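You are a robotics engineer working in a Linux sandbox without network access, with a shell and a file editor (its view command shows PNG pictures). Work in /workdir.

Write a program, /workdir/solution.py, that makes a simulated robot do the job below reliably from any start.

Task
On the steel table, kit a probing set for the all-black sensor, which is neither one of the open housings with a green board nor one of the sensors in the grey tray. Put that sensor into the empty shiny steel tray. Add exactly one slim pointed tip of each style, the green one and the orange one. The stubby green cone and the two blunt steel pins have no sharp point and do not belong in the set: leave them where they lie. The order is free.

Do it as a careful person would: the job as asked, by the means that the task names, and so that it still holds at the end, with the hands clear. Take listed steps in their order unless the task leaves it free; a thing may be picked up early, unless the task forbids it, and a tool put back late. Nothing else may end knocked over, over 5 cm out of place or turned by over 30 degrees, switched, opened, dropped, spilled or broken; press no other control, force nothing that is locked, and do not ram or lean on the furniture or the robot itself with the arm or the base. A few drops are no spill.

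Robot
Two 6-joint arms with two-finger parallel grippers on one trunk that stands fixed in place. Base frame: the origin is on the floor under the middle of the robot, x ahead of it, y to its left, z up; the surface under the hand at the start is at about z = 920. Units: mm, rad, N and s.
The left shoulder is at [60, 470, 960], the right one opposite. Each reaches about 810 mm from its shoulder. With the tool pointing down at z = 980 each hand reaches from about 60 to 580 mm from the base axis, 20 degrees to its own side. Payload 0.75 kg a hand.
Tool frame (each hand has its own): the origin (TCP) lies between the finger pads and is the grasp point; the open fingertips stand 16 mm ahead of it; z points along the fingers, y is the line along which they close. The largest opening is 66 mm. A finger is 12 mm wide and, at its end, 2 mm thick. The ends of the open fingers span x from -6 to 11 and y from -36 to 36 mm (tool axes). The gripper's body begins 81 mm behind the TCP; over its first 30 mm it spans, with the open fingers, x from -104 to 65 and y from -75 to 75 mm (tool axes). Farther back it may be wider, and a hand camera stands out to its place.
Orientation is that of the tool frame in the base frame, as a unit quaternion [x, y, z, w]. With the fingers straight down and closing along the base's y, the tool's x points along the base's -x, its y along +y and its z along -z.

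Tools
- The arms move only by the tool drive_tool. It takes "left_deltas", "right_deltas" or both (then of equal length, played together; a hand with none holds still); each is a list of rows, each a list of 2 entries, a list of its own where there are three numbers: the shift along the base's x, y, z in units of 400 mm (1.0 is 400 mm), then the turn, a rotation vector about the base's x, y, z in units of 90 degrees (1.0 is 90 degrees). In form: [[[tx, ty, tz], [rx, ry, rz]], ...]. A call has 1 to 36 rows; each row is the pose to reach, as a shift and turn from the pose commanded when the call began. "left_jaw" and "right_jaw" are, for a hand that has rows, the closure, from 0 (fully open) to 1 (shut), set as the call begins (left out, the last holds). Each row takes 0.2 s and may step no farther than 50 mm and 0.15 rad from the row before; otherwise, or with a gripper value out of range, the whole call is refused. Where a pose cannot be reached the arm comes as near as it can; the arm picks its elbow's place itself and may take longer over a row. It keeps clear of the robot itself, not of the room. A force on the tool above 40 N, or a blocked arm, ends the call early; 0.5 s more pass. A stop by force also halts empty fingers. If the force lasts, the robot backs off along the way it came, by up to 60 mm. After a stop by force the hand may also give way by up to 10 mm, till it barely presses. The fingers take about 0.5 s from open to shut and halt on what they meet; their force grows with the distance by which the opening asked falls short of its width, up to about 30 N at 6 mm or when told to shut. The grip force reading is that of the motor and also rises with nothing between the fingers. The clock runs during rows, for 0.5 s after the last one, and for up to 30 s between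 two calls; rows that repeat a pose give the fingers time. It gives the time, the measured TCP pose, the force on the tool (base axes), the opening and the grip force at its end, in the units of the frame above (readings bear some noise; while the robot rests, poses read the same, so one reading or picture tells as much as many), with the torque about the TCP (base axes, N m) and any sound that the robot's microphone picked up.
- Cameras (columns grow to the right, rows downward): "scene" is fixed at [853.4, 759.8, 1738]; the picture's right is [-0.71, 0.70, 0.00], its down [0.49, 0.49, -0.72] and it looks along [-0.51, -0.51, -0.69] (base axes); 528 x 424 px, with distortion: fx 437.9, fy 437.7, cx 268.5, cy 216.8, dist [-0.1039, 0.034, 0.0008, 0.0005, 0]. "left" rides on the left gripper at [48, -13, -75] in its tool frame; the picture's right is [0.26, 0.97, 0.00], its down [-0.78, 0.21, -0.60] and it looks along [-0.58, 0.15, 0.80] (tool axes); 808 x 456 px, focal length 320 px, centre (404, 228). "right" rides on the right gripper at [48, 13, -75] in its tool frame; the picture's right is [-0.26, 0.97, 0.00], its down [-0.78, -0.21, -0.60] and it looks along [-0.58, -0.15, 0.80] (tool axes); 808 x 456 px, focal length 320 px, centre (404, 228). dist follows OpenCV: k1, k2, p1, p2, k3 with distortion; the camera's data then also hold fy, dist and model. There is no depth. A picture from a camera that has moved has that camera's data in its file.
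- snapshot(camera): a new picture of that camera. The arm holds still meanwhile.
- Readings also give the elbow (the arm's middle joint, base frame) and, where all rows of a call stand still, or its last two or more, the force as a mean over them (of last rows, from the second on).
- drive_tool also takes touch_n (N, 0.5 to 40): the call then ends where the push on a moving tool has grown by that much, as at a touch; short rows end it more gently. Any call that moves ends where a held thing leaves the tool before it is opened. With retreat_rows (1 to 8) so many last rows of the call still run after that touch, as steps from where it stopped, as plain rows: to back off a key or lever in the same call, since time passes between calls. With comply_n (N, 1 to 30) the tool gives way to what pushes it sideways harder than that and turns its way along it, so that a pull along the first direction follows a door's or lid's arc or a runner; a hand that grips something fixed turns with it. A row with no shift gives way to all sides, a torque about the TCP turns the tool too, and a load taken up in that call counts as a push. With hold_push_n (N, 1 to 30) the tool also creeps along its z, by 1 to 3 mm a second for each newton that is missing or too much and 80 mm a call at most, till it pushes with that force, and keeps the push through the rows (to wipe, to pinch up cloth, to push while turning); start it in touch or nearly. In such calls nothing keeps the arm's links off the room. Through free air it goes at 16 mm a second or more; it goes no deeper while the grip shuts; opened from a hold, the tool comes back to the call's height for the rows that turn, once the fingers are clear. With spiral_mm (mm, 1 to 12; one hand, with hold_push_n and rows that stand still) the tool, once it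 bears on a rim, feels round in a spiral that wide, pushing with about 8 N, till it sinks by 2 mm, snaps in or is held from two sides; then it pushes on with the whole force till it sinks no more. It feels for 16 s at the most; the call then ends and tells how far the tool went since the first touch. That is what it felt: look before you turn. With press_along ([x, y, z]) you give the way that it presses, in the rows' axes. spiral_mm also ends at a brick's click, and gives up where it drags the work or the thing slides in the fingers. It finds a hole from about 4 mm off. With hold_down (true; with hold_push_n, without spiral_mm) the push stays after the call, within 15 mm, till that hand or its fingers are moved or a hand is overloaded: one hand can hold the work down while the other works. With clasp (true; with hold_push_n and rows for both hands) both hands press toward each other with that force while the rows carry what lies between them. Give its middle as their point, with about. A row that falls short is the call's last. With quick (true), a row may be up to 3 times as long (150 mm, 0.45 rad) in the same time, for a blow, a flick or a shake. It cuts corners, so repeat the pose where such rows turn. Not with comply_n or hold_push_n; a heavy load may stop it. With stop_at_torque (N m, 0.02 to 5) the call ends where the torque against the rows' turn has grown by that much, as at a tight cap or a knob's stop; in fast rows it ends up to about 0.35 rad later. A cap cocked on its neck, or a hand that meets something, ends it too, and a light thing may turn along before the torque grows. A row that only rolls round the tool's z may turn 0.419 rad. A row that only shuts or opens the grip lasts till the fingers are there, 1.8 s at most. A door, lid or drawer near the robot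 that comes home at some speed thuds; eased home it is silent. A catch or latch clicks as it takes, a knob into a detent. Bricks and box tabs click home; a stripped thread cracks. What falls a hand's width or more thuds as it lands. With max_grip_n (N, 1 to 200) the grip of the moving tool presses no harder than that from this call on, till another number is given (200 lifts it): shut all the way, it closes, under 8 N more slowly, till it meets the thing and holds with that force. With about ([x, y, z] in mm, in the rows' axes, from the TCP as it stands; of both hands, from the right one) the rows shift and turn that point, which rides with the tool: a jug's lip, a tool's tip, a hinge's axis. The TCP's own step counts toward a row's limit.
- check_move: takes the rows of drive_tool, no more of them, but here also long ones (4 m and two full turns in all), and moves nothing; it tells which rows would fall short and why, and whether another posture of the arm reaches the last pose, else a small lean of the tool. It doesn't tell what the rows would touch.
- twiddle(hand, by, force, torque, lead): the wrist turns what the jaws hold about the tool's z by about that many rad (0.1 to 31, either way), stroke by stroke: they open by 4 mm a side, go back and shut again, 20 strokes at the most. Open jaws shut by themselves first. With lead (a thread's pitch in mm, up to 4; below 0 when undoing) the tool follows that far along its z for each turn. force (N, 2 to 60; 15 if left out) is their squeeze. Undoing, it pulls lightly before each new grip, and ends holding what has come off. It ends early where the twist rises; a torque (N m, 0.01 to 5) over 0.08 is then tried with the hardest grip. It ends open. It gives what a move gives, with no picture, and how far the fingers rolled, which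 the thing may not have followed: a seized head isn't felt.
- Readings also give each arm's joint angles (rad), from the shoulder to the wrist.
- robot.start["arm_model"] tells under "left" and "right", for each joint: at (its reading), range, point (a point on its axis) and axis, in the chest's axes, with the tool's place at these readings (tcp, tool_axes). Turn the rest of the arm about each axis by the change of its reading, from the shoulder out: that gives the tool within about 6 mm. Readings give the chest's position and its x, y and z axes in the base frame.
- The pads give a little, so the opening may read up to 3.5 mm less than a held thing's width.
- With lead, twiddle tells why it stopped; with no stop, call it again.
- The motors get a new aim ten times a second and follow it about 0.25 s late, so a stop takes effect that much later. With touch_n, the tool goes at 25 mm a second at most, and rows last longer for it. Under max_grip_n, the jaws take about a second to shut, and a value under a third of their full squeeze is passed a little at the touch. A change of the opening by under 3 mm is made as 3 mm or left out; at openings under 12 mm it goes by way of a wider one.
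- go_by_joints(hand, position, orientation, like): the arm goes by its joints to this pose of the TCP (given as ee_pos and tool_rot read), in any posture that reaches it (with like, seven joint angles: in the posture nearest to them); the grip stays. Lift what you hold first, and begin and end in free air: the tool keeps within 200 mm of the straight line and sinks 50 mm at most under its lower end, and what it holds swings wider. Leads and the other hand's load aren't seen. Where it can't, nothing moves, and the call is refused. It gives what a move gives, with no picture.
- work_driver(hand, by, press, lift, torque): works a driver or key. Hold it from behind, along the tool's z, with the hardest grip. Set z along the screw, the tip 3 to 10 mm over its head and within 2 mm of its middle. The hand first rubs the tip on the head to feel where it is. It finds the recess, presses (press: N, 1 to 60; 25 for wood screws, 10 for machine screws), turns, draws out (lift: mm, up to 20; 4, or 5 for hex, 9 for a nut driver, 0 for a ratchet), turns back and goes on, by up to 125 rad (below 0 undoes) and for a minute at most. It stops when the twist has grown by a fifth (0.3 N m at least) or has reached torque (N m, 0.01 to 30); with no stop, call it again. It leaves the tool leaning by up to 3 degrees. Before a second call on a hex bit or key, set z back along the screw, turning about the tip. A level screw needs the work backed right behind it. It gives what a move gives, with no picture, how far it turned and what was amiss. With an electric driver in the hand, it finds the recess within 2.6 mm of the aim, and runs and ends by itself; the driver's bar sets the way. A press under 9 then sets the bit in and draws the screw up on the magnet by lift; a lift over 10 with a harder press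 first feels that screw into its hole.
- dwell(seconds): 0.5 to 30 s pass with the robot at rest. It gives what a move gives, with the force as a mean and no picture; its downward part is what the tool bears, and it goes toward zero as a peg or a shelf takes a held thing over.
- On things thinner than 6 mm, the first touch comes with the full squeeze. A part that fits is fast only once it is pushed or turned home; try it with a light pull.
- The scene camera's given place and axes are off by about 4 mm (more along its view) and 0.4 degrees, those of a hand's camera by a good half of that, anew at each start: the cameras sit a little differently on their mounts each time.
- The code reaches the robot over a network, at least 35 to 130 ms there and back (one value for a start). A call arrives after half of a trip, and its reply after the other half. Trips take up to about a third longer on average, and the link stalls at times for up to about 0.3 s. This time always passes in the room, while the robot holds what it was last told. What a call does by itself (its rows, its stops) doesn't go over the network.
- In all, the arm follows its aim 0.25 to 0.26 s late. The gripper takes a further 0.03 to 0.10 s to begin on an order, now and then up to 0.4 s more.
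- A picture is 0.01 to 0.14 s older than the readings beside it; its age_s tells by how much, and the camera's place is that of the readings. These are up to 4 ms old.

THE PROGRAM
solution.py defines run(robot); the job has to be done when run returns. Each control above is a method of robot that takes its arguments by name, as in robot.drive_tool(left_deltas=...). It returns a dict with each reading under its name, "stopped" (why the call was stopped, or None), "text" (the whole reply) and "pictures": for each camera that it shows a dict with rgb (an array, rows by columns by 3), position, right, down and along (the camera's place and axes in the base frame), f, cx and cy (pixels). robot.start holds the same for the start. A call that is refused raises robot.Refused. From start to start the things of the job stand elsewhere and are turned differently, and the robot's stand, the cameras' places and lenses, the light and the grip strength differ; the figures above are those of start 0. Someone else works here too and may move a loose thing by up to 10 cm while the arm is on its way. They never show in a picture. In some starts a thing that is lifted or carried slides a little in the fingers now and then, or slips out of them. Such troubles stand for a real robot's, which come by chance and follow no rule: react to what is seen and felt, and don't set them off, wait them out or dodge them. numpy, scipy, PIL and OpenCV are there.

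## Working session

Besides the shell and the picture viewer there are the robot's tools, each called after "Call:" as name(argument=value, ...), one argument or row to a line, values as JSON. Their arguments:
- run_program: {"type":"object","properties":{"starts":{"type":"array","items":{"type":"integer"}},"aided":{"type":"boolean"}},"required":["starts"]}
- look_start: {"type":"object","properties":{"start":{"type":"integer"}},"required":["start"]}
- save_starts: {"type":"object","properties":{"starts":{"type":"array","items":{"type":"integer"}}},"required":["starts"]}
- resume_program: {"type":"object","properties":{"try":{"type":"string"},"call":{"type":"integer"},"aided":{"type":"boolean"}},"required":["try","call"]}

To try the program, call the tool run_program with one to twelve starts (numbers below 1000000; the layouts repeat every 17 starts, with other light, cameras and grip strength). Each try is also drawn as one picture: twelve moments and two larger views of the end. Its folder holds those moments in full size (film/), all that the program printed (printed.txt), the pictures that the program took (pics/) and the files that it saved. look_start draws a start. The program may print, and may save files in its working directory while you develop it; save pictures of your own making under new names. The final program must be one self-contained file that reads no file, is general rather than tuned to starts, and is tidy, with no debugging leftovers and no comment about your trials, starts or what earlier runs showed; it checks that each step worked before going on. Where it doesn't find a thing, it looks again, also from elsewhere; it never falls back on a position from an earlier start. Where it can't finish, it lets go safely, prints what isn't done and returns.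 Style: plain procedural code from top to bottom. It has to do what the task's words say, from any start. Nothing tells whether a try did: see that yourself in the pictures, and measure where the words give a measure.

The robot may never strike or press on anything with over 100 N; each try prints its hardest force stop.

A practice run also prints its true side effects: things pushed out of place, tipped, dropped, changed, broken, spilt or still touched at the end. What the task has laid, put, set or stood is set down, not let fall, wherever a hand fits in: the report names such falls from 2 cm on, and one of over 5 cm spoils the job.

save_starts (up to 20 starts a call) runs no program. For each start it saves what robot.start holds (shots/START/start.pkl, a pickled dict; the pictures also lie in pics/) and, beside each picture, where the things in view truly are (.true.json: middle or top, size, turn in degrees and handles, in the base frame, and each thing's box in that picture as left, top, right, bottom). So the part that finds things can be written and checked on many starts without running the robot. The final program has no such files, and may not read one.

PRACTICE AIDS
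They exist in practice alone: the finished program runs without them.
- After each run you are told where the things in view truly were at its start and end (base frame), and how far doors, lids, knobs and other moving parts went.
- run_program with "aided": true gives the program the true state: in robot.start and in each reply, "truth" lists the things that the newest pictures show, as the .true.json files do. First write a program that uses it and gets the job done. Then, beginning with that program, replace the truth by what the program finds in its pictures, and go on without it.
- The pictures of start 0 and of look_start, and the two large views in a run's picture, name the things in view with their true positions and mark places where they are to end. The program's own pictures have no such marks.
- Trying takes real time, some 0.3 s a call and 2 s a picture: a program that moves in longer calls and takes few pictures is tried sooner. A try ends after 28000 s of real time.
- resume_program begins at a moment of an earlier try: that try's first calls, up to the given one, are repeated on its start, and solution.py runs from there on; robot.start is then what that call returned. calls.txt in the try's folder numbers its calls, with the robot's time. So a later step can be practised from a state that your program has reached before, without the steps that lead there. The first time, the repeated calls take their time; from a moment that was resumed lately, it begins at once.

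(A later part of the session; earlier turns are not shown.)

```bash
cd /workdir && ls && wc -l src/*.py && cat src/a_head.py src/b_see.py
```

```text
a.out
b.out
ba.py
build.py
dev.py
e1.py
fing.py
fits.pkl
kin.py
lib.py
m.py
m0.png
m1.png
m2.png
mont.py
old
pics
runs
shots
solution.py
src
start0
t1.out
t1.py
t10.py
t11.py
t12.py
t13.py
t14.py
t15.py
t16.py
t17.py
t18.py
t19.py
t1a.out
t1b.out
t2.py
t20.py
t21.py
t22.py
t23.py
t24.py
t25.py
t26.py
t27.py
t28.py
t29.py
t3.out
t3.py
t30.py
t4.py
t5.py
t6.py
t7.py
t8.py
t9.py
z.png
z.py
z1.png
z2.png
  135 src/a_head.py
  374 src/b_see.py
  194 src/c_move.py
  165 src/d_plan.py
  192 src/e_look.py
  214 src/f_task.py
   98 src/z_debug.py
 1372 total
"""Kit the all-black sensor and the green and the orange tip into the steel tray.

Things are found by fitting their shapes to the pictures: first in the scene camera, then ever
closer in the hand cameras, which also show how far each arm's readings are off. Each grasp and
each place in the tray is chosen for reach and clearance. Lengths are in mm, angles in rad.
A pose is a dict with 'pos' and 'rot'; a thing is a pose with a 'name' and, if it has tumbled,
with the direction in its own frame that now points 'up'.
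"""
import cv2
import numpy as np
from scipy.spatial import ConvexHull
from scipy.spatial.transform import Rotation

TABLE = 920.0
UP = np.array([0.0, 0.0, 1.0])
KIT = ('green tip', 'orange tip', 'sensor')
TRAY_HALF = np.array([109.0, 89.0])
TRAY_CORNERS = TRAY_HALF * [[1, 1], [-1, 1], [-1, -1], [1, -1], [1, 1]]
TRAY_HEIGHT, TRAY_FLOOR = 50.0, 4.0
BEAD, CREASE = 1.5, 2.2                     # half widths of the tray's rim and of its inner edges
OPENING = 66.0
PAD = np.array([3.0, 0.0, 8.0])             # where the fingers hold a thing, in the tool frame


# ---------------------------------------------------------------- geometry and shapes

def turn(vector):
    return Rotation.from_rotvec(vector).as_matrix()


def turn_between(start, end):
    return Rotation.from_matrix(end @ start.T).as_rotvec()


def angle_between(start, end):
    return np.linalg.norm(turn_between(start, end))


def heading_of(vector):
    return np.arctan2(vector[..., 1], vector[..., 0])


def level_unit(heading):
    return np.array([np.cos(heading), np.sin(heading), 0.0])


def wrapped(angle):
    return (angle + np.pi) % (2 * np.pi) - np.pi


def uprighting(direction):
    """The least turn that stands a unit vector upright, as a rotation vector."""
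    axis = np.cross(direction, UP)
    return axis / (np.linalg.norm(axis) + 1e-9) * np.arccos(np.clip(direction[2], -1, 1))


def placed(points, pose):
    return points @ pose['rot'].T + pose['pos']


def seen_from(points, pose):
    return (points - pose['pos']) @ pose['rot']


def carried(thing, start, end):
    """A thing or pose after riding along with a frame that went from one pose to another."""
    return dict(thing, pos=placed(seen_from(thing['pos'], start), end), rot=end['rot'] @ start['rot'].T @ thing['rot'])


def shifted(pose, shift):
    return dict(pose, pos=pose['pos'] + shift)


def block(xs, ys, zs):
    return np.array([[x, y, z] for x in xs for y in ys for z in zs], float)


def ring(centre, radius, axis, count=16):
    """Points on a circle round the x, y or z axis (0, 1 or 2)."""
    angles = np.arange(count) * 2 * np.pi / count
    return np.roll(np.c_[0 * angles, np.cos(angles), np.sin(angles)], axis, 1) * radius + centre


# Shapes are lists of convex parts. The sensor's origin is under its port, a tip's in its hub.
SENSOR = [
    np.vstack([block((-20.5, 20.5), (-13, 47), (0, 30)), block((-18.5, 18.5), (-11, 45), (33.5,))]),
    block((-18, 18), (-47, -13), (1, 25.5)),
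    np.vstack([ring([x, 14, z], 13, 2) for x in (-39, 39) for z in (0, 17)] + [block((-20, 20), (-11, 39), (0, 17))]),
    np.vstack([ring([0, 0, z], 9.7, 2) for z in (33, 47)]),
    np.vstack([ring([0, 0, z], 7.5, 2) for z in (47, 72.5)]),
]
TIP = [
    np.vstack([ring([x, 0, 0], radius, 0) for x, radius in ((-8.8, 7), (-7.8, 8), (7.8, 8), (8.8, 7))]),
    np.vstack([ring([8.8, 0, 0], 6.1, 0), ring([36, 0, 0], 1, 0)]),
]
SHAPES = {'sensor': SENSOR, 'green tip': TIP, 'orange tip': TIP}
FINGER = [
    np.vstack([block((-2, 8), (0, 2), (16,)), block((-14, 22), (0, 21), (-58,))]),
    np.vstack([ring([18, y, -51], 11, 1, 8) for y in (2, 22)]),
    block((-21, 20), (2, 23), (-55, -75)),
]
HAND_BODY = [
    block((-22, 22), (-76, 76), (-72, -100)),
    np.vstack([block((55,), (-25, 25), (-71,)), block((20, 66), (-25, 25), (-83, -95))]),
    block((-104, -30), (-25, 25), (-90, -138)),
    block((-35, 35), (-35, 35), (-100, -200)),
]


def fingers(gap):
    return [(part + [0, gap / 2, 0]) * [1, side, 1] for side in (-1, 1) for part in FINGER]


def parts_of(thing):
    return [placed(part, thing) for part in SHAPES[thing['name']]]


def upward(thing):
    """The direction that points straight up when a thing rests."""
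    return thing['rot'] @ thing.get('up', UP)


def stature(thing):
    """The height of a thing's origin above what it rests on."""
    return 0.0 if thing['name'] == 'tray' else -(np.vstack(SHAPES[thing['name']]) @ thing.get('up', UP)).min()


def swollen(parts, by):
    return [(part[:, None] + block(*[(-by, by)] * 3)).reshape(-1, 3) for part in parts]


def in_tray(tray, thing):
    """Whether a thing lies wholly between the tray's walls, down on its floor."""
    corners = seen_from(np.vstack(parts_of(thing)), tray)
    return (np.abs(corners[:, :2]) < TRAY_HALF + 6).all() and corners[:, 2].min() < 20

# ---------------------------------------------------------------- pictures

def project(view, points):
    local = (points - view['pos']) @ view['axes'].T
    x, y = np.moveaxis(local[..., :2] / np.maximum(local[..., 2:], 2.0), -1, 0)
    if view['dist'].any():
        k1, k2, p1, p2, k3 = view['dist']
        r = np.minimum(x * x + y * y, 2.0)
        grow = 1 + k1 * r + k2 * r ** 2 + k3 * r ** 3
        x, y = x * grow + 2 * p1 * x * y + p2 * (r + 2 * x * x), y * grow + p1 * (r + 2 * y * y) + 2 * p2 * x * y
    return np.stack([x, y], -1) * view['focal'] + view['centre']


def back_project(view, pixels, height):
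    """Where the rays through these pixels meet the level plane at this height."""
    flat = (np.asarray(pixels, float).reshape(-1, 1, 2) - view['centre']) / view['focal']
    rays = np.c_[cv2.undistortPoints(flat, np.eye(3), view['dist'])[:, 0], np.ones(len(flat))] @ view['axes']
    return view['pos'] + rays * (height - view['pos'][2]) / np.minimum(rays[:, 2:], -1e-3)


def pixels_per_mm(view, point):
    return view['focal'][0] / max((point - view['pos']) @ view['axes'][2], 30)


def sample(image, pixels):
    flat = pixels.astype(np.float32).reshape(len(pixels), -1, 2)
    return cv2.remap(image, flat, None, cv2.INTER_LINEAR).reshape(pixels.shape[:-1] + image.shape[2:])


def paint(view, parts):
    """The mask of the pixels that these convex parts cover."""
    mask = np.zeros(view['rgb'].shape[:2], np.uint8)
    for part in parts:
        pixels = np.clip(project(view, part), -20000, 20000)
        cv2.fillConvexPoly(mask, cv2.convexHull(np.round(pixels * 8).astype(np.int32)), 1, shift=3)
    return mask


def make_view(picture, hidden, tilt_doubt, height_doubt):
    """A picture with its camera and the layers that the fits use; `hidden` parts mask it.

    The doubts say how far the camera's tilt and height may be off.
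    """
    view = dict(rgb=picture['rgb'], pos=np.array(picture['position'], float),
                axes=np.array([picture['right'], picture['down'], picture['along']], float),
                focal=np.array([picture['f'], picture.get('fy', picture['f'])]),
                centre=np.array([picture['cx'], picture['cy']]) - 0.5,
                dist=np.array(picture.get('dist', np.zeros(5)), float),
                tilt_doubt=tilt_doubt, height_doubt=height_doubt)
    clear = 1 - cv2.dilate(paint(view, hidden), np.ones((7, 7)))
    clear[:3], clear[-3:], clear[:, :3], clear[:, -3:] = 0, 0, 0, 0
    view['clear'] = clear.astype(np.float32)
    rgb = cv2.GaussianBlur(picture['rgb'].astype(np.float32), (0, 0), 0.7)
    grey = rgb.mean(2)
    steel = (clear > 0) & (grey > np.percentile(grey[clear > 0], 45)) & (grey < 235)
    white = np.median(rgb[steel], 0) if steel.any() else np.ones(3)
    red, green, blue = np.moveaxis(rgb * np.float32(white.mean() / white), 2, 0)
    floor = 0.25 * np.float32(white.mean())
    view['dark'] = -np.log(grey + floor / 2)
    view['vivid'] = np.ptp([red, green, blue], axis=0) / (6 * floor)
    view['green'] = np.clip(np.minimum(green - red, 1.3 * (green - blue)) / (green + floor), 0, 1)
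    view['orange'] = np.clip(np.minimum(1.2 * (red - green), 4 * (green - blue)) / (red + floor), 0, 1)
    return view


def slopes(layer, blur):
    smooth = cv2.GaussianBlur(layer, (0, 0), blur)
    return np.dstack([cv2.Sobel(smooth, cv2.CV_32F, 1, 0), cv2.Sobel(smooth, cv2.CV_32F, 0, 1)]) / 8


# ---------------------------------------------------------------- fitting shapes to edges

# The layer in which a thing's edges show, and the slope of a faint edge there.
EDGES = {'tray': ('dark', 0.015), 'sensor': ('dark', 0.04), 'green tip': ('vivid', 0.02), 'orange tip': ('vivid', 0.02)}


def outline(view, parts, count=160):
    """Evenly spread points on the silhouette of convex parts, with their outward normals in the picture."""
    hulls = []
    for part in parts:
        pixels = project(view, part)
        order = cv2.convexHull(pixels.astype(np.float32), returnPoints=False).ravel()
        sides = np.roll(pixels[order], -1, 0) - pixels[order]
        lengths = np.linalg.norm(sides, axis=1) + 1e-9
        hulls.append((part[order], pixels[order], lengths, sides[:, ::-1] * [1, -1] / lengths[:, None]))
    spacing = sum(hull[2].sum() for hull in hulls) / (2 * count)
    points, normals = [], []
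    for corners, _, lengths, outward in hulls:
        ends = np.cumsum(lengths)
        along = np.arange(spacing / 2, ends[-1], spacing)
        side = np.searchsorted(ends, along)
        share = ((ends[side] - along) / lengths[side])[:, None]
        points.append(corners[side] * share + np.roll(corners, -1, 0)[side] * (1 - share))
        normals.append(outward[side])
    points, normals = np.vstack(points), np.vstack(normals)
    beyond = project(view, points) + 0.7 * normals
    outside = [(beyond @ outward.T - (pixels * outward).sum(1)).max(1) > 0 for _, pixels, _, outward in hulls]
    free = np.flatnonzero(np.all(outside, 0))
    free = free[np.sort(np.unique(np.round(beyond[free] / spacing) @ [1, 1j], return_index=True)[1])]
    return points[free], normals[free]


def tray_edges(view, tray):
    """Points and normals on both flanks of the tray's bright rim and of the dark creases that are in sight."""
    eye = (view['pos'] - tray['pos']) @ tray['rot']
    lines = [(np.r_[a, 0], np.r_[a, TRAY_HEIGHT], 4, 0.5) for a in TRAY_CORNERS[:4]]
    for a, b in zip(TRAY_CORNERS, TRAY_CORNERS[1:]):
        foot = 0 if eye[:2] @ (a + b) > (a + b) @ (a + b) / 2 else TRAY_FLOOR / 2
        lines.append((np.r_[a, foot], np.r_[b, foot], 16, CREASE))
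        lines.append((np.r_[a, TRAY_HEIGHT], np.r_[b, TRAY_HEIGHT], 20, -BEAD))
    points = np.vstack([np.linspace(a, b, count + 2)[1:-1] for a, b, count, _ in lines])
    ways = np.vstack([np.tile(b - a, (count, 1)) for a, b, count, _ in lines])
    widths = np.concatenate([np.full(count, width) for _, _, count, width in lines])[:, None]
    at_rim = points + (eye - points) * (TRAY_HEIGHT - points[:, 2:]) / np.maximum(eye[2] - points[:, 2:], 1)
    seen = (np.abs(at_rim[:, :2]) < TRAY_HALF + 0.01).all(1)
    seen |= ((np.abs(points[:, :2]) > TRAY_HALF - 0.01) & (eye[:2] * np.sign(points[:, :2]) > TRAY_HALF)).any(1)
    across = np.cross(ways, points - eye)
    across /= np.linalg.norm(across, axis=1)[:, None]
    sides = project(view, placed(points + ways / 200, tray)) - project(view, placed(points, tray))
    normals = sides[:, ::-1] * [1, -1] / (np.linalg.norm(sides, axis=1)[:, None] + 1e-9)
    flanks = [placed(points + side * widths * across, tray)[seen] for side in (1, -1)]
    return np.vstack(flanks), np.vstack([normals[seen], -normals[seen]])


def edges_of(view, thing):
    """The edge points of a thing that lie in the clear part of a picture, and their share of all."""
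    if thing['name'] == 'tray':
        points, normals = tray_edges(view, thing)
    else:
        points, normals = outline(view, parts_of(thing))
    clear = sample(view['clear'], project(view, points)) > 0.99
    return points[clear], normals[clear], clear.mean()


def edge_evidence(view, thing, pixels, normals, offsets):
    """How much the picture looks like this thing's edge at each offset along each normal (0 to 1)."""
    layer, faint = EDGES[thing['name']]
    if 'slopes ' + layer not in view:
        view['slopes ' + layer] = slopes(view[layer], 0.6) * view['clear'][..., None]
    slope = sample(view['slopes ' + layer], pixels[:, None] + offsets[:, None] * normals[:, None])
    size = np.linalg.norm(slope, axis=2) + 1e-6
    agree = np.maximum(-(slope * normals[:, None]).sum(2) / size, 0)
    return agree ** 6 * size / (size + faint)


def fit(view, thing, reach, prior):
    """Move a thing till its edges lie on the picture's, seeking `reach` mm far at first.

    `prior(thing)` gives the rows and misses that say what is known of its pose beforehand.
    The result holds its score (0 to 1) and the share of its outline that was in sight.
    """
    thing = dict(thing, score=0.0, share=0.0)
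    scale = pixels_per_mm(view, thing['pos'])
    for width in np.geomspace(max(reach * scale, 3.0), 1.5, 9):
        points, normals, _ = edges_of(view, thing)
        if len(points) < 20:
            return thing
        pixels = project(view, points)
        offsets = np.arange(-np.ceil(1.5 * width), np.ceil(1.5 * width) + 0.1, 0.5)
        evidence = edge_evidence(view, thing, pixels, normals, offsets) ** 3
        slope = np.stack([((project(view, points + step) - pixels) * normals).sum(1) for step in np.eye(3)], 1)
        rows = np.c_[slope, np.cross(points - thing['pos'], slope)]
        known, miss = prior(thing)
        change = np.zeros(6)
        for narrow in (0.7, 0.55, 0.4):
            near = evidence * np.exp(-0.5 * ((offsets - (rows @ change)[:, None]) / (narrow * width)) ** 2)
            total = near.sum(1) + 1e-9
            weight = total / (total + 0.1) * 0.12 / (max(0.25 * width, 0.6) ** 2 + (0.5 * scale) ** 2)
            change = np.linalg.solve(rows.T * weight @ rows + known.T @ known + np.diag([1e-4] * 3 + [0.1] * 3),
                                     rows.T * weight @ (near @ offsets / total) + known.T @ miss)
        thing['pos'], thing['rot'] = thing['pos'] + change[:3], turn(change[3:]) @ thing['rot']
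    points, normals, thing['share'] = edges_of(view, thing)
    if len(points) >= 20:
        evidence = edge_evidence(view, thing, project(view, points), normals, np.linspace(-1, 1, 9) * max(1.5, scale))
        thing['score'] = evidence.max(1).mean()
    return thing


def resting(view, height, known=None):
    """The prior of a thing that rests level with its origin at this height, and near its known pose if it has one."""
    def prior(thing):
        normal, sight = upward(thing), view['pos'] - thing['pos']
        rows = np.array([[0, 0, 0, 0, 1, 0], [0, 0, 0, -1, 0, 0], np.r_[-normal, np.cross(normal, sight)]])
        miss = np.r_[-normal[:2], view['pos'][2] - height - normal @ sight]
        doubt = [view['tilt_doubt'], view['tilt_doubt'], view['height_doubt']]
        if known is not None:
            rows = np.vstack([rows, np.eye(6)[[0, 1, 5]]])
            miss = np.r_[miss, (known['pos'] - thing['pos'])[:2], turn_between(thing['rot'], known['rot'])[2]]
            doubt += [20, 20, 0.15]
        return rows / np.c_[doubt], miss / doubt
    return prior


def grounded(thing):
    """The prior of a thing that lies any way up with its lowest corner on the table."""
    corners = np.vstack(parts_of(thing))
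    low = corners[corners[:, 2].argmin()]
    return np.r_[UP, np.cross(low - thing['pos'], UP)][None] / 4, np.array([TABLE - low[2]]) / 4


# ---------------------------------------------------------------- finding the things

def top_view(view, layer, height, centre, radius, cell):
    """A layer seen from above on a level plane: its values, where they are clear, and their places."""
    steps = np.arange(-radius, radius + 1, cell)
    places = np.dstack(np.meshgrid(centre[0] + steps, centre[1] + steps, [height]))
    pixels = project(view, places)
    blur = max(0.4 * cell * pixels_per_mm(view, np.r_[centre[:2], height]), 0.3)
    ahead = (places - view['pos']) @ view['axes'][2] > 20
    return sample(cv2.GaussianBlur(view[layer], (0, 0), blur), pixels), ahead * sample(view['clear'], pixels), places


def peaks(scores, apart, count):
    """The indices of the highest local maxima of a map."""
    rows, cols = np.nonzero((scores >= cv2.dilate(scores, np.ones((apart, apart)))) & (scores > 0))
    order = np.argsort(-scores[rows, cols])[:count]
    return list(zip(rows[order], cols[order]))


def dark_spots(view, centre, radius, count):
    """Places where something of the sensor's size is darker than what lies round it."""
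    dark, clear, places = top_view(view, 'dark', TABLE + 20, centre, radius + 80, 4.0)
    inner, outer = (cv2.GaussianBlur(np.dstack([dark * clear, clear]), (0, 0), blur) for blur in (5, 14))
    contrast = inner[..., 0] / (inner[..., 1] + 1e-4) - outer[..., 0] / (outer[..., 1] + 1e-4)
    contrast *= (inner[..., 1] > 0.4) & (np.abs(places[..., :2] - centre[:2]).max(2) <= radius)
    return [places[cell] for cell in peaks(np.float32(contrast - 0.03), 15, count)]


def swung(view, thing, spin):
    """A thing turned about the camera."""
    return dict(thing, pos=view['pos'] + turn(spin) @ (thing['pos'] - view['pos']), rot=turn(spin) @ thing['rot'])


def sweep(view, guesses, slack, count):
    """Swing each guess up to `slack` mm across the line of sight; returns those that meet the most edges."""
    name, sight = guesses[0]['name'], guesses[0]['pos'] - view['pos']
    layer, faint = EDGES[name]
    order = 2 if name == 'tray' else 1
    slope = -slopes(view[layer], 0.8) @ np.complex64([1, 1j]) * view['clear']
    field = (slope / (np.abs(slope) + 1e-6)) ** order * np.abs(slope) / (np.abs(slope) + faint)
    pitch = max(slack / 10, 2.5)
    blur = 0.8 * pitch * pixels_per_mm(view, guesses[0]['pos'])
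    field = cv2.GaussianBlur(np.dstack([field.real, field.imag]), (0, 0), blur)
    steps = np.arange(-slack, slack + 0.1, pitch) / np.linalg.norm(sight)
    spins = np.dstack(np.meshgrid(steps, steps)).reshape(-1, 2) @ np.linalg.svd(sight[None])[2][1:]
    swings = turn(spins)
    ranked = []
    for guess in guesses:
        points, normals, _ = edges_of(view, guess)
        if len(points) < 20:
            continue
        wanted = (normals[::2] @ [1, 1j]) ** order
        seen = sample(field, project(view, (points[::2] - view['pos']) @ swings.transpose(0, 2, 1) + view['pos']))
        scores = (seen[..., 0] @ wanted.real + seen[..., 1] @ wanted.imag) / (len(wanted) + 10)
        ranked += [(scores.reshape(len(steps), -1)[cell], guess, spins.reshape(len(steps), -1, 3)[cell])
                   for cell in peaks(np.float32(scores.reshape(len(steps), -1)), 5, 2)]
    return [swung(view, guess, spin) for _, guess, spin in sorted(ranked, key=lambda entry: -entry[0])[:count]]


def track(view, thing):
    """Matches of a thing whose pose is known but for the camera's error."""
    sight = thing['pos'] - view['pos']
    distance = np.linalg.norm(sight)
    guesses = [swung(view, thing, sight / distance * view['tilt_doubt'] * k) for k in (-2, -1, 0, 1, 2)]
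    guesses = sweep(view, guesses, 14 + 2 * view['tilt_doubt'] * distance, 4) + [thing]
    return [fit(view, guess, 7, resting(view, thing['pos'][2], thing)) for guess in guesses]


def find_trays(view, centre, radius):
    """Matches of the tray within this radius: its rim is sought from above, then all is fitted."""
    cell, border = 3.0, 50
    dark, clear, places = top_view(view, 'dark', TABLE + TRAY_HEIGHT, centre, radius + border * cell, cell)
    slope = slopes(dark, 0.6)
    size = np.linalg.norm(slope, axis=2) + 1e-6
    clear = cv2.erode(np.float32(clear > 0.99), np.ones((3, 3)))
    slack = 3 + 2 * int(view['tilt_doubt'] > 0.04)
    span = len(dark) - 2 * border
    headings = np.radians(np.arange(0, 180, 3))
    scores = np.zeros((len(headings), span, span), np.float32)
    for index, heading in enumerate(headings):
        for axis in (0, 1):
            across, along = (level_unit(heading + k * np.pi / 2)[:2] for k in (axis, axis + 1))
            evidence = (slope @ np.float32(across) / size) ** 8 * size / (size + 0.03)
            evidence = np.where(clear, cv2.dilate(evidence, np.ones((slack, slack))), np.float32(0.15))
            line = np.outer(np.linspace(-0.95, 0.95, 16), along) * TRAY_HALF[1 - axis]
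            for side in (-1, 1):
                cells = border + np.round((line + side * TRAY_HALF[axis] * across) / cell).astype(int)
                scores[index] += np.sqrt(sum(evidence[y:y + span, x:x + span] for x, y in cells) / 16)
    trays = []
    for row, col in peaks(scores.max(0), 5, 5):
        guess = dict(name='tray', pos=np.r_[places[row + border, col + border, :2], TABLE],
                     rot=turn(UP * headings[scores[:, row, col].argmax()]))
        trays.append(fit(view, guess, 3 + slack, resting(view, TABLE)))
    return trays


def find_sensors(view, centre, radius):
    """Matches of the sensor's shape, standing on its base, within this radius."""
    sensors = []
    for spot in dark_spots(view, centre, radius, 2 + int(radius / 50)):
        rots = [turn(UP * heading) for heading in np.radians(np.arange(0, 360, 12))]
        guesses = [dict(name='sensor', rot=rot, pos=np.r_[spot[:2], TABLE] - 8 * rot[:, 1]) for rot in rots]
        sensors += [fit(view, guess, 6, resting(view, TABLE)) for guess in sweep(view, guesses, 28, 3)]
    return [sensor for sensor in sensors if np.abs(sensor['pos'] - centre)[:2].max() < radius + 20]


def find_tumbled(view, centre, radius):
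    """Matches of the sensor's shape, lying any way but on its base, within this radius."""
    corners = np.vstack(SENSOR)
    middle, sensors = corners.mean(0), []
    for spot in dark_spots(view, centre, radius, 2 + int(radius / 150)):
        sight, guesses = spot - view['pos'], []
        for rot in Rotation.random(3000, 0).as_matrix():
            height = TABLE + ((middle - corners) @ rot[2]).max()
            pos = spot + sight * (height - spot[2]) / sight[2] - rot @ middle
            guesses.append(dict(name='sensor', rot=rot, pos=pos))
        sensors += [fit(view, fit(view, guess, 7, grounded), 4, grounded) for guess in sweep(view, guesses, 25, 25)]
    return [dict(sensor, up=sensor['rot'][2], score=0.95 * sensor['score'])
            for sensor in sensors if sensor['rot'][2, 2] < 0.98]


def find_tips(view, name, centre, radius, height, known=None):
    """Matches of a slim tip of this colour that lies at this height, scored by how well they cover the colour."""
    layer = view[name.split()[0]] * view['clear']
    _, labels, stats, middles = cv2.connectedComponentsWithStats(np.uint8(layer > 0.15))
    tips = []
    whole = (stats[:, :2] > 3).all(1) & (stats[:, :2] + stats[:, 2:4] < np.subtract(layer.shape[::-1], 3)).all(1)
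    for label in np.flatnonzero(whole & (stats[:, cv2.CC_STAT_AREA] >= 8)):
        spot = back_project(view, middles[label], height)[0]
        area = stats[label, cv2.CC_STAT_AREA] / pixels_per_mm(view, spot) ** 2
        if np.linalg.norm((spot - centre)[:2]) > radius or not 60 < area < 2500:
            continue
        colour = np.percentile(layer[labels == label], 75)
        blobs = [(labels == label) & (layer > share * colour) for share in (0.45, 0.65)]
        spot = back_project(view, np.argwhere(blobs[1]).mean(0)[::-1], height)[0]
        rots = [turn(UP * heading) for heading in np.radians(np.arange(0, 360, 15))]
        guesses = [dict(name=name, rot=rot, pos=spot - 6 * rot[:, 0]) for rot in rots]
        guesses = sorted(guesses, key=lambda guess: -overlap(view, guess, blobs))[:3]
        if known is not None:
            guesses.append(dict(known, pos=spot - 6 * known['rot'][:, 0]))
        for guess in guesses:
            tip = fit(view, guess, 4, resting(view, height))
            as_before = known is not None and tip['rot'][:, 0] @ known['rot'][:, 0] > 0.9
            tips.append(dict(tip, score=overlap(view, tip, blobs) * min(1, colour / 0.3) + 0.05 * as_before))
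    return tips


def cover(view, thing):
    """The mask of the clear pixels that a thing covers."""
    return (paint(view, parts_of(thing)) > 0) & (view['clear'] > 0)


def overlap(view, thing, blobs):
    """The best intersection over union of a thing's picture with one of these masks."""
    shape = cover(view, thing)
    return max(np.count_nonzero(shape & blob) / max(np.count_nonzero(shape | blob), 1) for blob in blobs)


def all_black(view, thing):
    """Whether a thing's picture is much darker than what lies round it and shows no green board."""
    shape = cover(view, thing)
    around = (cv2.dilate(np.uint8(shape), np.ones((15, 15))) > shape) & (view['clear'] > 0)
    darker = np.percentile(view['dark'][shape], 70) - np.percentile(view['dark'][around], 30)
    thing['darker'], thing['green'] = darker, (view['green'][shape] > 0.12).mean()  # DEBUG
    return darker > 0.3 and (view['green'][shape] > 0.12).mean() < 0.05


def best_of(view, matches, least_score, least_share):
    """The best of the matches that convince, or None."""
    good = [match for match in matches if match['score'] >= least_score and match['share'] >= least_share
            and (match['name'] != 'sensor' or all_black(view, match))]
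    merits = [match['score'] * min(1, 0.5 + match['share']) * match.get('credit', 1) for match in good]
    return good[np.argmax(merits)] if good else None
```

```bash
cd /workdir && cat src/c_move.py src/d_plan.py
```

```text
# ---------------------------------------------------------------- the arms

JOINTS = [0, 1, 3, 4, 5, 6]                 # the six real joints among the seven readings
REACH = 572.0                               # from shoulder to wrist; beyond it friction trips the force stop
HAND_LENGTH = 200.0
LAG = np.array([[-3, -47, -14, -2, -7, -4], [3, -6, 4, 2, 4, 4]]) / 1000    # aim minus angle, going down and up


def forward(arm, joints):
    """The tool's place, its axes and its Jacobian at these joint angles."""
    rot, shift, axes, points = np.eye(3), np.zeros(3), [], []
    for axis, point, step in zip(arm['axes'], arm['points'], turn(arm['axes'] * (joints - arm['zero'])[:, None])):
        axes.append(rot @ axis)
        points.append(rot @ point + shift)
        shift = shift + rot @ (point - step @ point)
        rot = rot @ step
    pos = rot @ arm['home']['pos'] + shift
    return pos, rot @ arm['home']['rot'], np.c_[np.cross(axes, pos - np.array(points)), axes].T


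def inverse(arm, pos, rot, joints):
    """The joint angles near the given ones that bring the tool nearest to a pose."""
    weight = np.repeat([1.0, HAND_LENGTH], 3)
    for _ in range(40):
        at, facing, jacobian = forward(arm, joints)
        miss = weight * np.r_[pos - at, turn_between(facing, rot)]
        if np.linalg.norm(miss) < 0.05:
            break
        jacobian = jacobian * weight[:, None]
        step = np.linalg.solve(jacobian.T @ jacobian + 25 * np.eye(6), jacobian.T @ miss)
        joints = np.clip(joints + step / max(1, np.abs(step).max() / 0.4), *arm['range'].T)
    return joints


def posture(arm, pos, rot):
    """The joint angles, elbow up, for a pose as the arm reads it."""
    bearing = heading_of(pos - HAND_LENGTH * rot[:, 2] - arm['shoulder'])
    roll, mirror = wrapped(bearing - heading_of(rot[:, 1]) + np.pi / 2), np.sign(arm['axes'][0, 2])
    return inverse(arm, pos, rot, np.array([mirror * bearing, 0.5, 1.2, 0, 1.3, mirror * roll]))


def make_arm(start, hand):
    """An arm's state. 'shift' and 'twist' turn its readings into the pose that the cameras show."""
    model, chest = start['arm_model'][hand], np.array(start['chest position'])
    axes, points = np.array(model['axis'])[JOINTS], np.array(model['point'])[JOINTS] + chest
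    home = dict(pos=model['tcp'] + chest, rot=Rotation.from_matrix(np.transpose(model['tool_axes'])).as_matrix())
    arm = dict(hand=hand, axes=axes / np.linalg.norm(axes, axis=1)[:, None], points=points, shoulder=points[1],
               zero=np.array(model['at'])[JOINTS], range=np.array(model['range'])[JOINTS], home=home, lag=LAG.copy(),
               shift=np.zeros(3), twist=np.eye(3), aligned=False, parked=False, holds=None)
    note(arm, start)
    guess_aim(arm)
    arm['eye'] = seen_from(np.array(start['pictures'][hand]['position']), arm)
    arm['gaze'] = np.array(start['pictures'][hand]['along']) @ arm['rot']
    return arm


def note(arm, reply):
    """Take over the readings of a reply."""
    hand = arm['hand']
    arm['pos'] = np.array(reply[hand + '_ee_pos'])
    arm['rot'] = Rotation.from_quat(reply[hand + '_tool_rot']).as_matrix()
    arm['joints'] = inverse(arm, arm['pos'], arm['rot'], np.array(reply[hand + '_joint angles'])[JOINTS])
    arm['gap'] = reply[hand + '_finger_gap']


def sag(arm, pos):
    """How far each joint stays behind its aim with the tool at this place, going down and going up."""
    return arm['lag'] * [1, np.linalg.norm((pos - arm['shoulder'])[:2]) / 500, 1, 1, 1, 1]


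def guess_aim(arm):
    """Take the joints' aims to be what holds the arm where it is; the next moves will show the rest."""
    arm['aim'], arm['guessed'] = arm['joints'] + sag(arm, arm['pos']).mean(0), np.ones(6, bool)


def tool(arm):
    return dict(pos=arm['pos'] + arm['shift'], rot=arm['twist'] @ arm['rot'])


def attitude(heading, lean=0.0):
    """Fingers down, leaning toward a heading, with the camera behind them."""
    return turn(UP * heading) @ turn([0, -lean, 0]) @ np.diag([-1.0, 1.0, -1.0])


def bearing_of(arm, point):
    return heading_of(point - arm['shoulder'])


def stretch(arm, pos, rot):
    """The distance from shoulder to wrist with the tool in one pose or in many."""
    return np.linalg.norm(pos - arm['shift'] - HAND_LENGTH * rot[..., 2] @ arm['twist'] - arm['shoulder'], axis=-1)


def within_reach(arm, pose):
    """The pose, leaning outward and at last drawn in as far as the arm needs it."""
    outward = level_unit(bearing_of(arm, pose['pos']))
    pos, rot = pose['pos'], pose['rot']
    while stretch(arm, pos, rot) > REACH + 10 and np.linalg.norm(pos - pose['pos']) < 400:
        if rot[2, 2] < -0.6:
            rot = turn(0.02 * np.cross(outward, UP)) @ rot
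        else:
            pos = pos - 3 * outward
    return dict(pos=pos, rot=rot)


def play(robot, arm, aims, **options):
    """Send the poses of a run of joint aims as rows; returns whether they ran to their end."""
    poses = [forward(arm, arm['aim'])[:2]]
    for aim in aims:
        (pos, rot), (end, facing) = poses[-1], forward(arm, aim)[:2]
        spin = turn_between(rot, facing)
        count = int(max(np.linalg.norm(end - pos) / 48, np.linalg.norm(spin) / 0.145)) + 1
        poses += [(pos + share * (end - pos), turn(share * spin) @ rot) for share in np.arange(1, count + 1) / count]
    for first in range(0, len(poses) - 1, 20):
        pos, rot = poses[first]
        rows = [[((end - pos) / 400).tolist(), (turn_between(rot, facing) / (np.pi / 2)).tolist()]
                for end, facing in poses[first + 1:first + 21]]
        try:
            reply = robot.drive_tool(**{arm['hand'] + '_deltas': rows + rows[-1:]}, **options)
        except robot.Refused as refusal:
            reply = dict(stopped=str(refusal))
        if reply['stopped']:
            print('STOP', arm['hand'], reply['stopped'], '|', arm['holds'] and arm['holds']['name'], reply.get(arm['hand'] + '_ee_pos'), reply.get(arm['hand'] + '_wrist_force'))  # DEBUG
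            note(arm, robot.dwell(seconds=1.0))
            guess_aim(arm)
            return False
        note(arm, reply)
        debug_reply(arm, reply)  # DEBUG
    arm['aim'] = aims[-1]
    return True


def learn_lag(arm, start, run):
    """After a free move, correct the lag or the guessed aim of each joint that ended with a clear run."""
    for joint in np.flatnonzero((np.abs(run) > 0.015) & ((arm['joints'] - start) * np.sign(run) > 0.008)):
        side = int(run[joint] > 0)
        surplus = arm['aim'][joint] - arm['joints'][joint] - sag(arm, arm['pos'])[side, joint]
        if arm['guessed'][joint]:
            arm['aim'][joint] -= surplus
            arm['guessed'][joint] = False
        else:
            arm['lag'][side, joint] += 0.5 * np.clip(surplus, -0.02, 0.02)


def drive(robot, arm, pose, step=30.0, touching=False):
    """Move the tool straight to a pose, aiming each joint ahead by its lag; returns whether it ran to its end."""
    pos, rot = pose['pos'] - arm['shift'], arm['twist'].T @ pose['rot']
    start, end = arm['joints'], posture(arm, pos, rot)
    reached, facing, _ = forward(arm, end)
    if np.linalg.norm(reached - pos) > 10 or angle_between(facing, rot) > 0.1:
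        print('   UNREACHABLE', pose['pos'].round())  # DEBUG
        return False
    count = int(max(np.linalg.norm(pos - arm['pos']) / step, np.abs(end - start).max() / 0.09)) + 3
    joints, lag, run, aims = start, arm['aim'] - start, np.zeros(6), []
    for share in np.sin(np.arange(1, count + 1) / count * np.pi / 2) ** 2:
        at = arm['pos'] + share * (pos - arm['pos'])
        change = inverse(arm, at, forward(arm, start + share * (end - start))[1], joints) - joints
        run = np.where(change * run > 0, run + change, change)
        down, up = sag(arm, at)
        missing = np.where(change > 0, up, down) - lag
        lag = lag + missing * np.minimum(np.abs(change) / 0.003, 1) * ((missing * change > 0) | (np.abs(run) > 0.03))
        joints = joints + change
        aims.append(joints + lag)
    arm['parked'] = False
    entry = dict(hand=arm['hand'], start=start, aim=arm['aim'].copy(), aims=aims, end=end, run=run, touching=touching, lag=arm['lag'].copy(), guessed=arm['guessed'].copy(), holds=arm['holds'] and arm['holds']['name'])  # DEBUG
    if not play(robot, arm, aims):
        return False
    print('   move', arm['hand'][0], count, pose['pos'].round(), 'miss', (arm['pos'] - pos).round(1), np.degrees(turn_between(rot, arm['rot'])).round(1), 'stretch', stretch(arm, **{k: pose[k] for k in ('pos', 'rot')}).round(), 'gap', arm['gap'])  # DEBUG
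    DBG['moves'].append(dict(entry, got=arm['joints'], pos=arm['pos'], want=pos, shoulder=arm['shoulder']))  # DEBUG
    if not touching:
        learn_lag(arm, start, run)
    return True


def set_fingers(robot, arm, gap):
    if abs(arm['gap'] - gap) > 3 or gap == 0:
        play(robot, arm, [arm['aim']] * 3, **{arm['hand'] + '_jaw': float(1 - gap / OPENING)})


def rise(robot, arm, height):
    """Lift the tool to at least this height."""
    pose = tool(arm)
    if pose['pos'][2] < height - 8:
        return drive(robot, arm, within_reach(arm, shifted(pose, UP * (height - pose['pos'][2]))), 20)
    return True


def park(robot, arm):
    """Take the hand up and to its own side, clear of the work and of the scene camera's view."""
    if not arm['parked']:
        rise(robot, arm, TABLE + 150)
        drive(robot, arm, dict(pos=arm['shoulder'] + [270, 0, 150], rot=attitude(0)))
        arm['parked'] = True

# ---------------------------------------------------------------- choosing grasps and places

# Where a thing can be pinched, in its own frame: a point, the axis of the round part or the normal of the
# flat faces there, the width, and where the point lies from the tool at the last look before closing in.
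HUB = dict(point=np.zeros(3), axis=0, round=True, width=16.0, stand_off=np.array([0, 0, 45]))
PORT = dict(point=np.array([0, 0, 59]), axis=2, round=True, width=19.5, stand_off=np.array([-32, 0, 72]))
FLATS = [dict(point=np.array(point), axis=axis, round=False, width=width, stand_off=np.array([-15, 0, 65]))
         for point, axis, width in (((0, -35, 13), 0, 36), ((0, -35, 13), 2, 24.5), ((0, 36, 17), 2, 33.5),
                                    ((39, 14, 8.5), 2, 17), ((-39, 14, 8.5), 2, 17))]
SPREAD, RELEASE = 24.0, 11.0                # by how much the fingers open wider than that to come and to let go
SENSOR_LEAN = 0.58                          # lets the arm reach the sensor and the tray alike
SENSOR_ROOM = 145.0                         # the length of the tray that the tips leave free for it


def faces_of(parts):
    return [np.unique(ConvexHull(part).equations.round(3), axis=0) for part in parts]


def distances(faces, points):
    """About the distance of each point from convex parts; below 0 inside them."""
    return np.min([(points @ planes[:, :3].T + planes[:, 3]).max(1) for planes in faces], 0)


def cloud(thing):
    """Points all through a thing."""
    grid = block(*[np.arange(-48, 73, 8)] * 3)
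    return np.vstack(parts_of(thing) + [placed(grid[distances(faces_of(SHAPES[thing['name']]), grid) < 0.5], thing)])


def obstacles(things, but):
    """Points on the tray's walls and all through the other things."""
    rim = np.vstack([np.linspace(a, b, 30) for a, b in zip(TRAY_CORNERS, TRAY_CORNERS[1:])])
    points = [placed(np.c_[rim, np.full(len(rim), z)], things['tray']) for z in (12, 32, TRAY_HEIGHT + BEAD)]
    return np.vstack(points + [cloud(things[name]) for name in KIT if name != but and things[name] is not None])


def strain(arm, pos, rot):
    """The cost of a stretched or cramped arm and of a wrist near the end of its roll."""
    length = stretch(arm, pos, rot)
    roll = np.abs(wrapped(bearing_of(arm, pos) - heading_of(rot[..., 1]) + np.pi / 2))
    return ((np.maximum(length - REACH + 12, 0) / 12) ** 2 + 100 * (length > REACH + 26) + 100 * (length < 200)
            + 0.3 * roll ** 2 + 100 * (roll > 2.6))


def crowding(room, wanted):
    """The cost of having less room than is wanted."""
    return 10 * np.maximum(1 - room / wanted, 0) ** 2 + 100 * (room < 1)


def cheapest(options, more_cost):
    """Of (cost, pose) options the one that is cheapest with a further cost added, or None if all are too dear."""
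    best, least = None, 60.0
    for cost, pose in sorted(options, key=lambda option: option[0])[:3000]:
        if cost >= least:
            break
        cost += more_cost(pose)
        if cost < least:
            best, least = dict(pose, cost=cost), cost
    return best


def grasp_options(arm, thing, grip):
    """(cost, pose) options for one grip, with the fingers leaning every way and closing a little askew."""
    axis, point = thing['rot'][:, grip['axis']], placed(grip['point'], thing)
    upright = grip is PORT and axis[2] > 0.85
    skews = [0] if upright else np.add.outer((0, np.pi), np.arange(-0.6, 0.61, 0.15)).ravel()
    lean, heading, skew = block(np.arange(0.02, 1.25, 0.08), np.radians(np.arange(0, 360, 10)), skews).T
    along = np.c_[np.sin(lean) * np.cos(heading), np.sin(lean) * np.sin(heading), -np.cos(lean)]
    square = np.cross(axis, along) if grip['round'] else axis - along * (along @ axis)[:, None]
    square /= np.linalg.norm(square, axis=1)[:, None] + 1e-9
    closing = np.cos(skew)[:, None] * square + np.sin(skew)[:, None] * np.cross(along, square)
    rots = np.stack([np.cross(closing, along), closing, along], -1)
    places = point - rots @ PAD
    askew = (closing @ axis) ** 2 if grip['round'] else 1 - (closing @ axis) ** 2
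    lowest = places[:, 2] + (rots[:, 2] @ np.vstack(fingers(grip['width'] + SPREAD)).T).min(1)
    digging = np.maximum(thing['pos'][2] - stature(thing) - 1 - lowest, 0)
    costs = (((lean - SENSOR_LEAN * upright) / 0.25) ** 2 + askew / 0.18 ** 2 + (digging / 1.4) ** 2
             + strain(arm, places, rots) + 3 * (not grip['round']))
    if 'up' in thing:
        costs += (np.arccos(np.clip(-along @ thing['rot'][:, 2], -1, 1)) / 0.4) ** 2
    return [(cost, dict(pos=pos, rot=rot, grip=grip)) for cost, pos, rot in zip(costs, places, rots) if cost < 60]


def plan_grasp(arm, things, name):
    """The tool's pose for pinching a thing, with its grip; None if this arm has none."""
    thing = things[name]
    grips = [HUB] if name != 'sensor' else [PORT] + FLATS * ('up' in thing)
    hands = {grip['width']: faces_of(fingers(grip['width'] + SPREAD) + HAND_BODY) for grip in grips}
    others, own = obstacles(things, name), cloud(thing)

    def more_cost(pose):
        hand, way = hands[pose['grip']['width']], np.outer((0, 0.4, 0.8, 1.2), pose['grip']['stand_off'])
        room = [min(distances(hand, seen_from(points, pose) + back).min() for back in way) for points in (others, own)]
        below = placed(np.vstack(HAND_BODY), pose)[:, 2].min() - TABLE
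        return crowding(room[0], 14) + crowding(room[1], 7) + crowding(below, 35)
    return cheapest([option for grip in grips for option in grasp_options(arm, thing, grip)], more_cost)


def ways_down(arm):
    """(cost, axes) for the tool: so that its load lies about as it lay or, if it had tumbled, more upright."""
    load, rot = arm['holds'], arm['source']['rot']
    if 'up' in load:
        righting = uprighting(rot @ load['rot'][:, 2])
        return [(np.sum(((1 - share) * righting / 0.4) ** 2), turn(share * righting) @ rot)
                for share in np.linspace(0, 1, 9)]
    stiffness = 0.06 if load['name'] == 'sensor' else 0.15
    return [((tilt / stiffness) ** 2, rot @ turn([0, tilt, 0])) for tilt in (0, -0.08, 0.08, -0.16, 0.16, -0.28, 0.28)]


def plan_place(arm, things, name):
    """The tool's pose for setting the held thing on the tray's floor; None if this arm finds no room."""
    tray, shape, hand = things['tray'], parts_of(arm['holds']), fingers(arm['grip']['width'] + RELEASE) + HAND_BODY
    spots = block(np.arange(-90, 91, 9), np.arange(-72, 73, 9), (0,))
    taken = np.array([x for other in kitted(things) for x in seen_from(np.vstack(parts_of(things[other])), tray)[:, 0]])
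    options = []
    for way_cost, way in ways_down(arm):
        height = -(np.vstack(shape) @ way[2]).min()
        if height + (np.vstack(hand) @ way[2]).min() < -4 or height + (np.vstack(HAND_BODY) @ way[2]).min() < 20:
            continue
        for heading in np.radians(np.arange(0, 360, 15)):
            rot = turn(UP * heading) @ way
            reaches = np.vstack(shape) @ rot.T @ tray['rot']
            room = np.minimum(TRAY_HALF - spots[:, :2] - reaches[:, :2].max(0),
                              TRAY_HALF + spots[:, :2] + reaches[:, :2].min(0)).min(1)
            places = placed(spots, tray) + UP * (TRAY_FLOOR + height)
            costs = way_cost + crowding(room, 26 if name == 'sensor' else 22) + strain(arm, places, rot)
            if 'sensor' not in kitted(things) + [name]:
                ends = [np.minimum(side * spots[:, 0] + (side * reaches[:, 0]).min(), (side * taken).min(initial=999))
                        for side in (-1, 1)]
                costs += (np.maximum(SENSOR_ROOM - TRAY_HALF[0] - np.maximum(*ends), 0) / 22) ** 2
            options += [(cost, dict(pos=pos, rot=rot)) for cost, pos in zip(costs, places) if cost < 60]
    hand, load, points = faces_of(hand), faces_of(shape), obstacles(things, name)

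    def more_cost(pose):
        near = seen_from(points, pose)
        return crowding(distances(hand, near).min(), 18) + crowding(distances(load, near).min(), 20)
    return cheapest(options, more_cost)


def hang(arm, rot):
    """How far the fingers, or what they hold, reach below the tool when it faces this way."""
    parts = fingers(arm['gap']) + (parts_of(arm['holds']) if arm['holds'] else [])
    return -(np.vstack(parts) @ rot[2]).min()


def safe_height(arm, things, pose):
    """The height at which the tool passes over all that lies on its way to a pose."""
    start, tops = tool(arm), [TABLE + 35]
    if things['tray'] is not None:
        points = obstacles(things, arm['holds'] and arm['holds']['name'])
        way = np.linspace(start['pos'], pose['pos'], 20)
        apart = np.linalg.norm(points[:, None, :2] - way[:, :2], axis=2).min(1)
        tops += list(points[apart < np.where(points[:, 2] > TABLE + 55, 60, 110), 2])
    return max(tops) + 26 + max(hang(arm, start['rot']), hang(arm, pose['rot']))


def travel(job, arm, pose):
    """Go to a pose over whatever is in the way; returns whether nothing stopped the arm."""
    robot, pose = job['robot'], within_reach(arm, pose)
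    height = safe_height(arm, job['things'], pose)
    if not rise(robot, arm, height):
        return False
    above = within_reach(arm, shifted(pose, UP * (height - pose['pos'][2])))
    return (pose['pos'][2] > height - 8 or drive(robot, arm, above)) and drive(robot, arm, pose)
```

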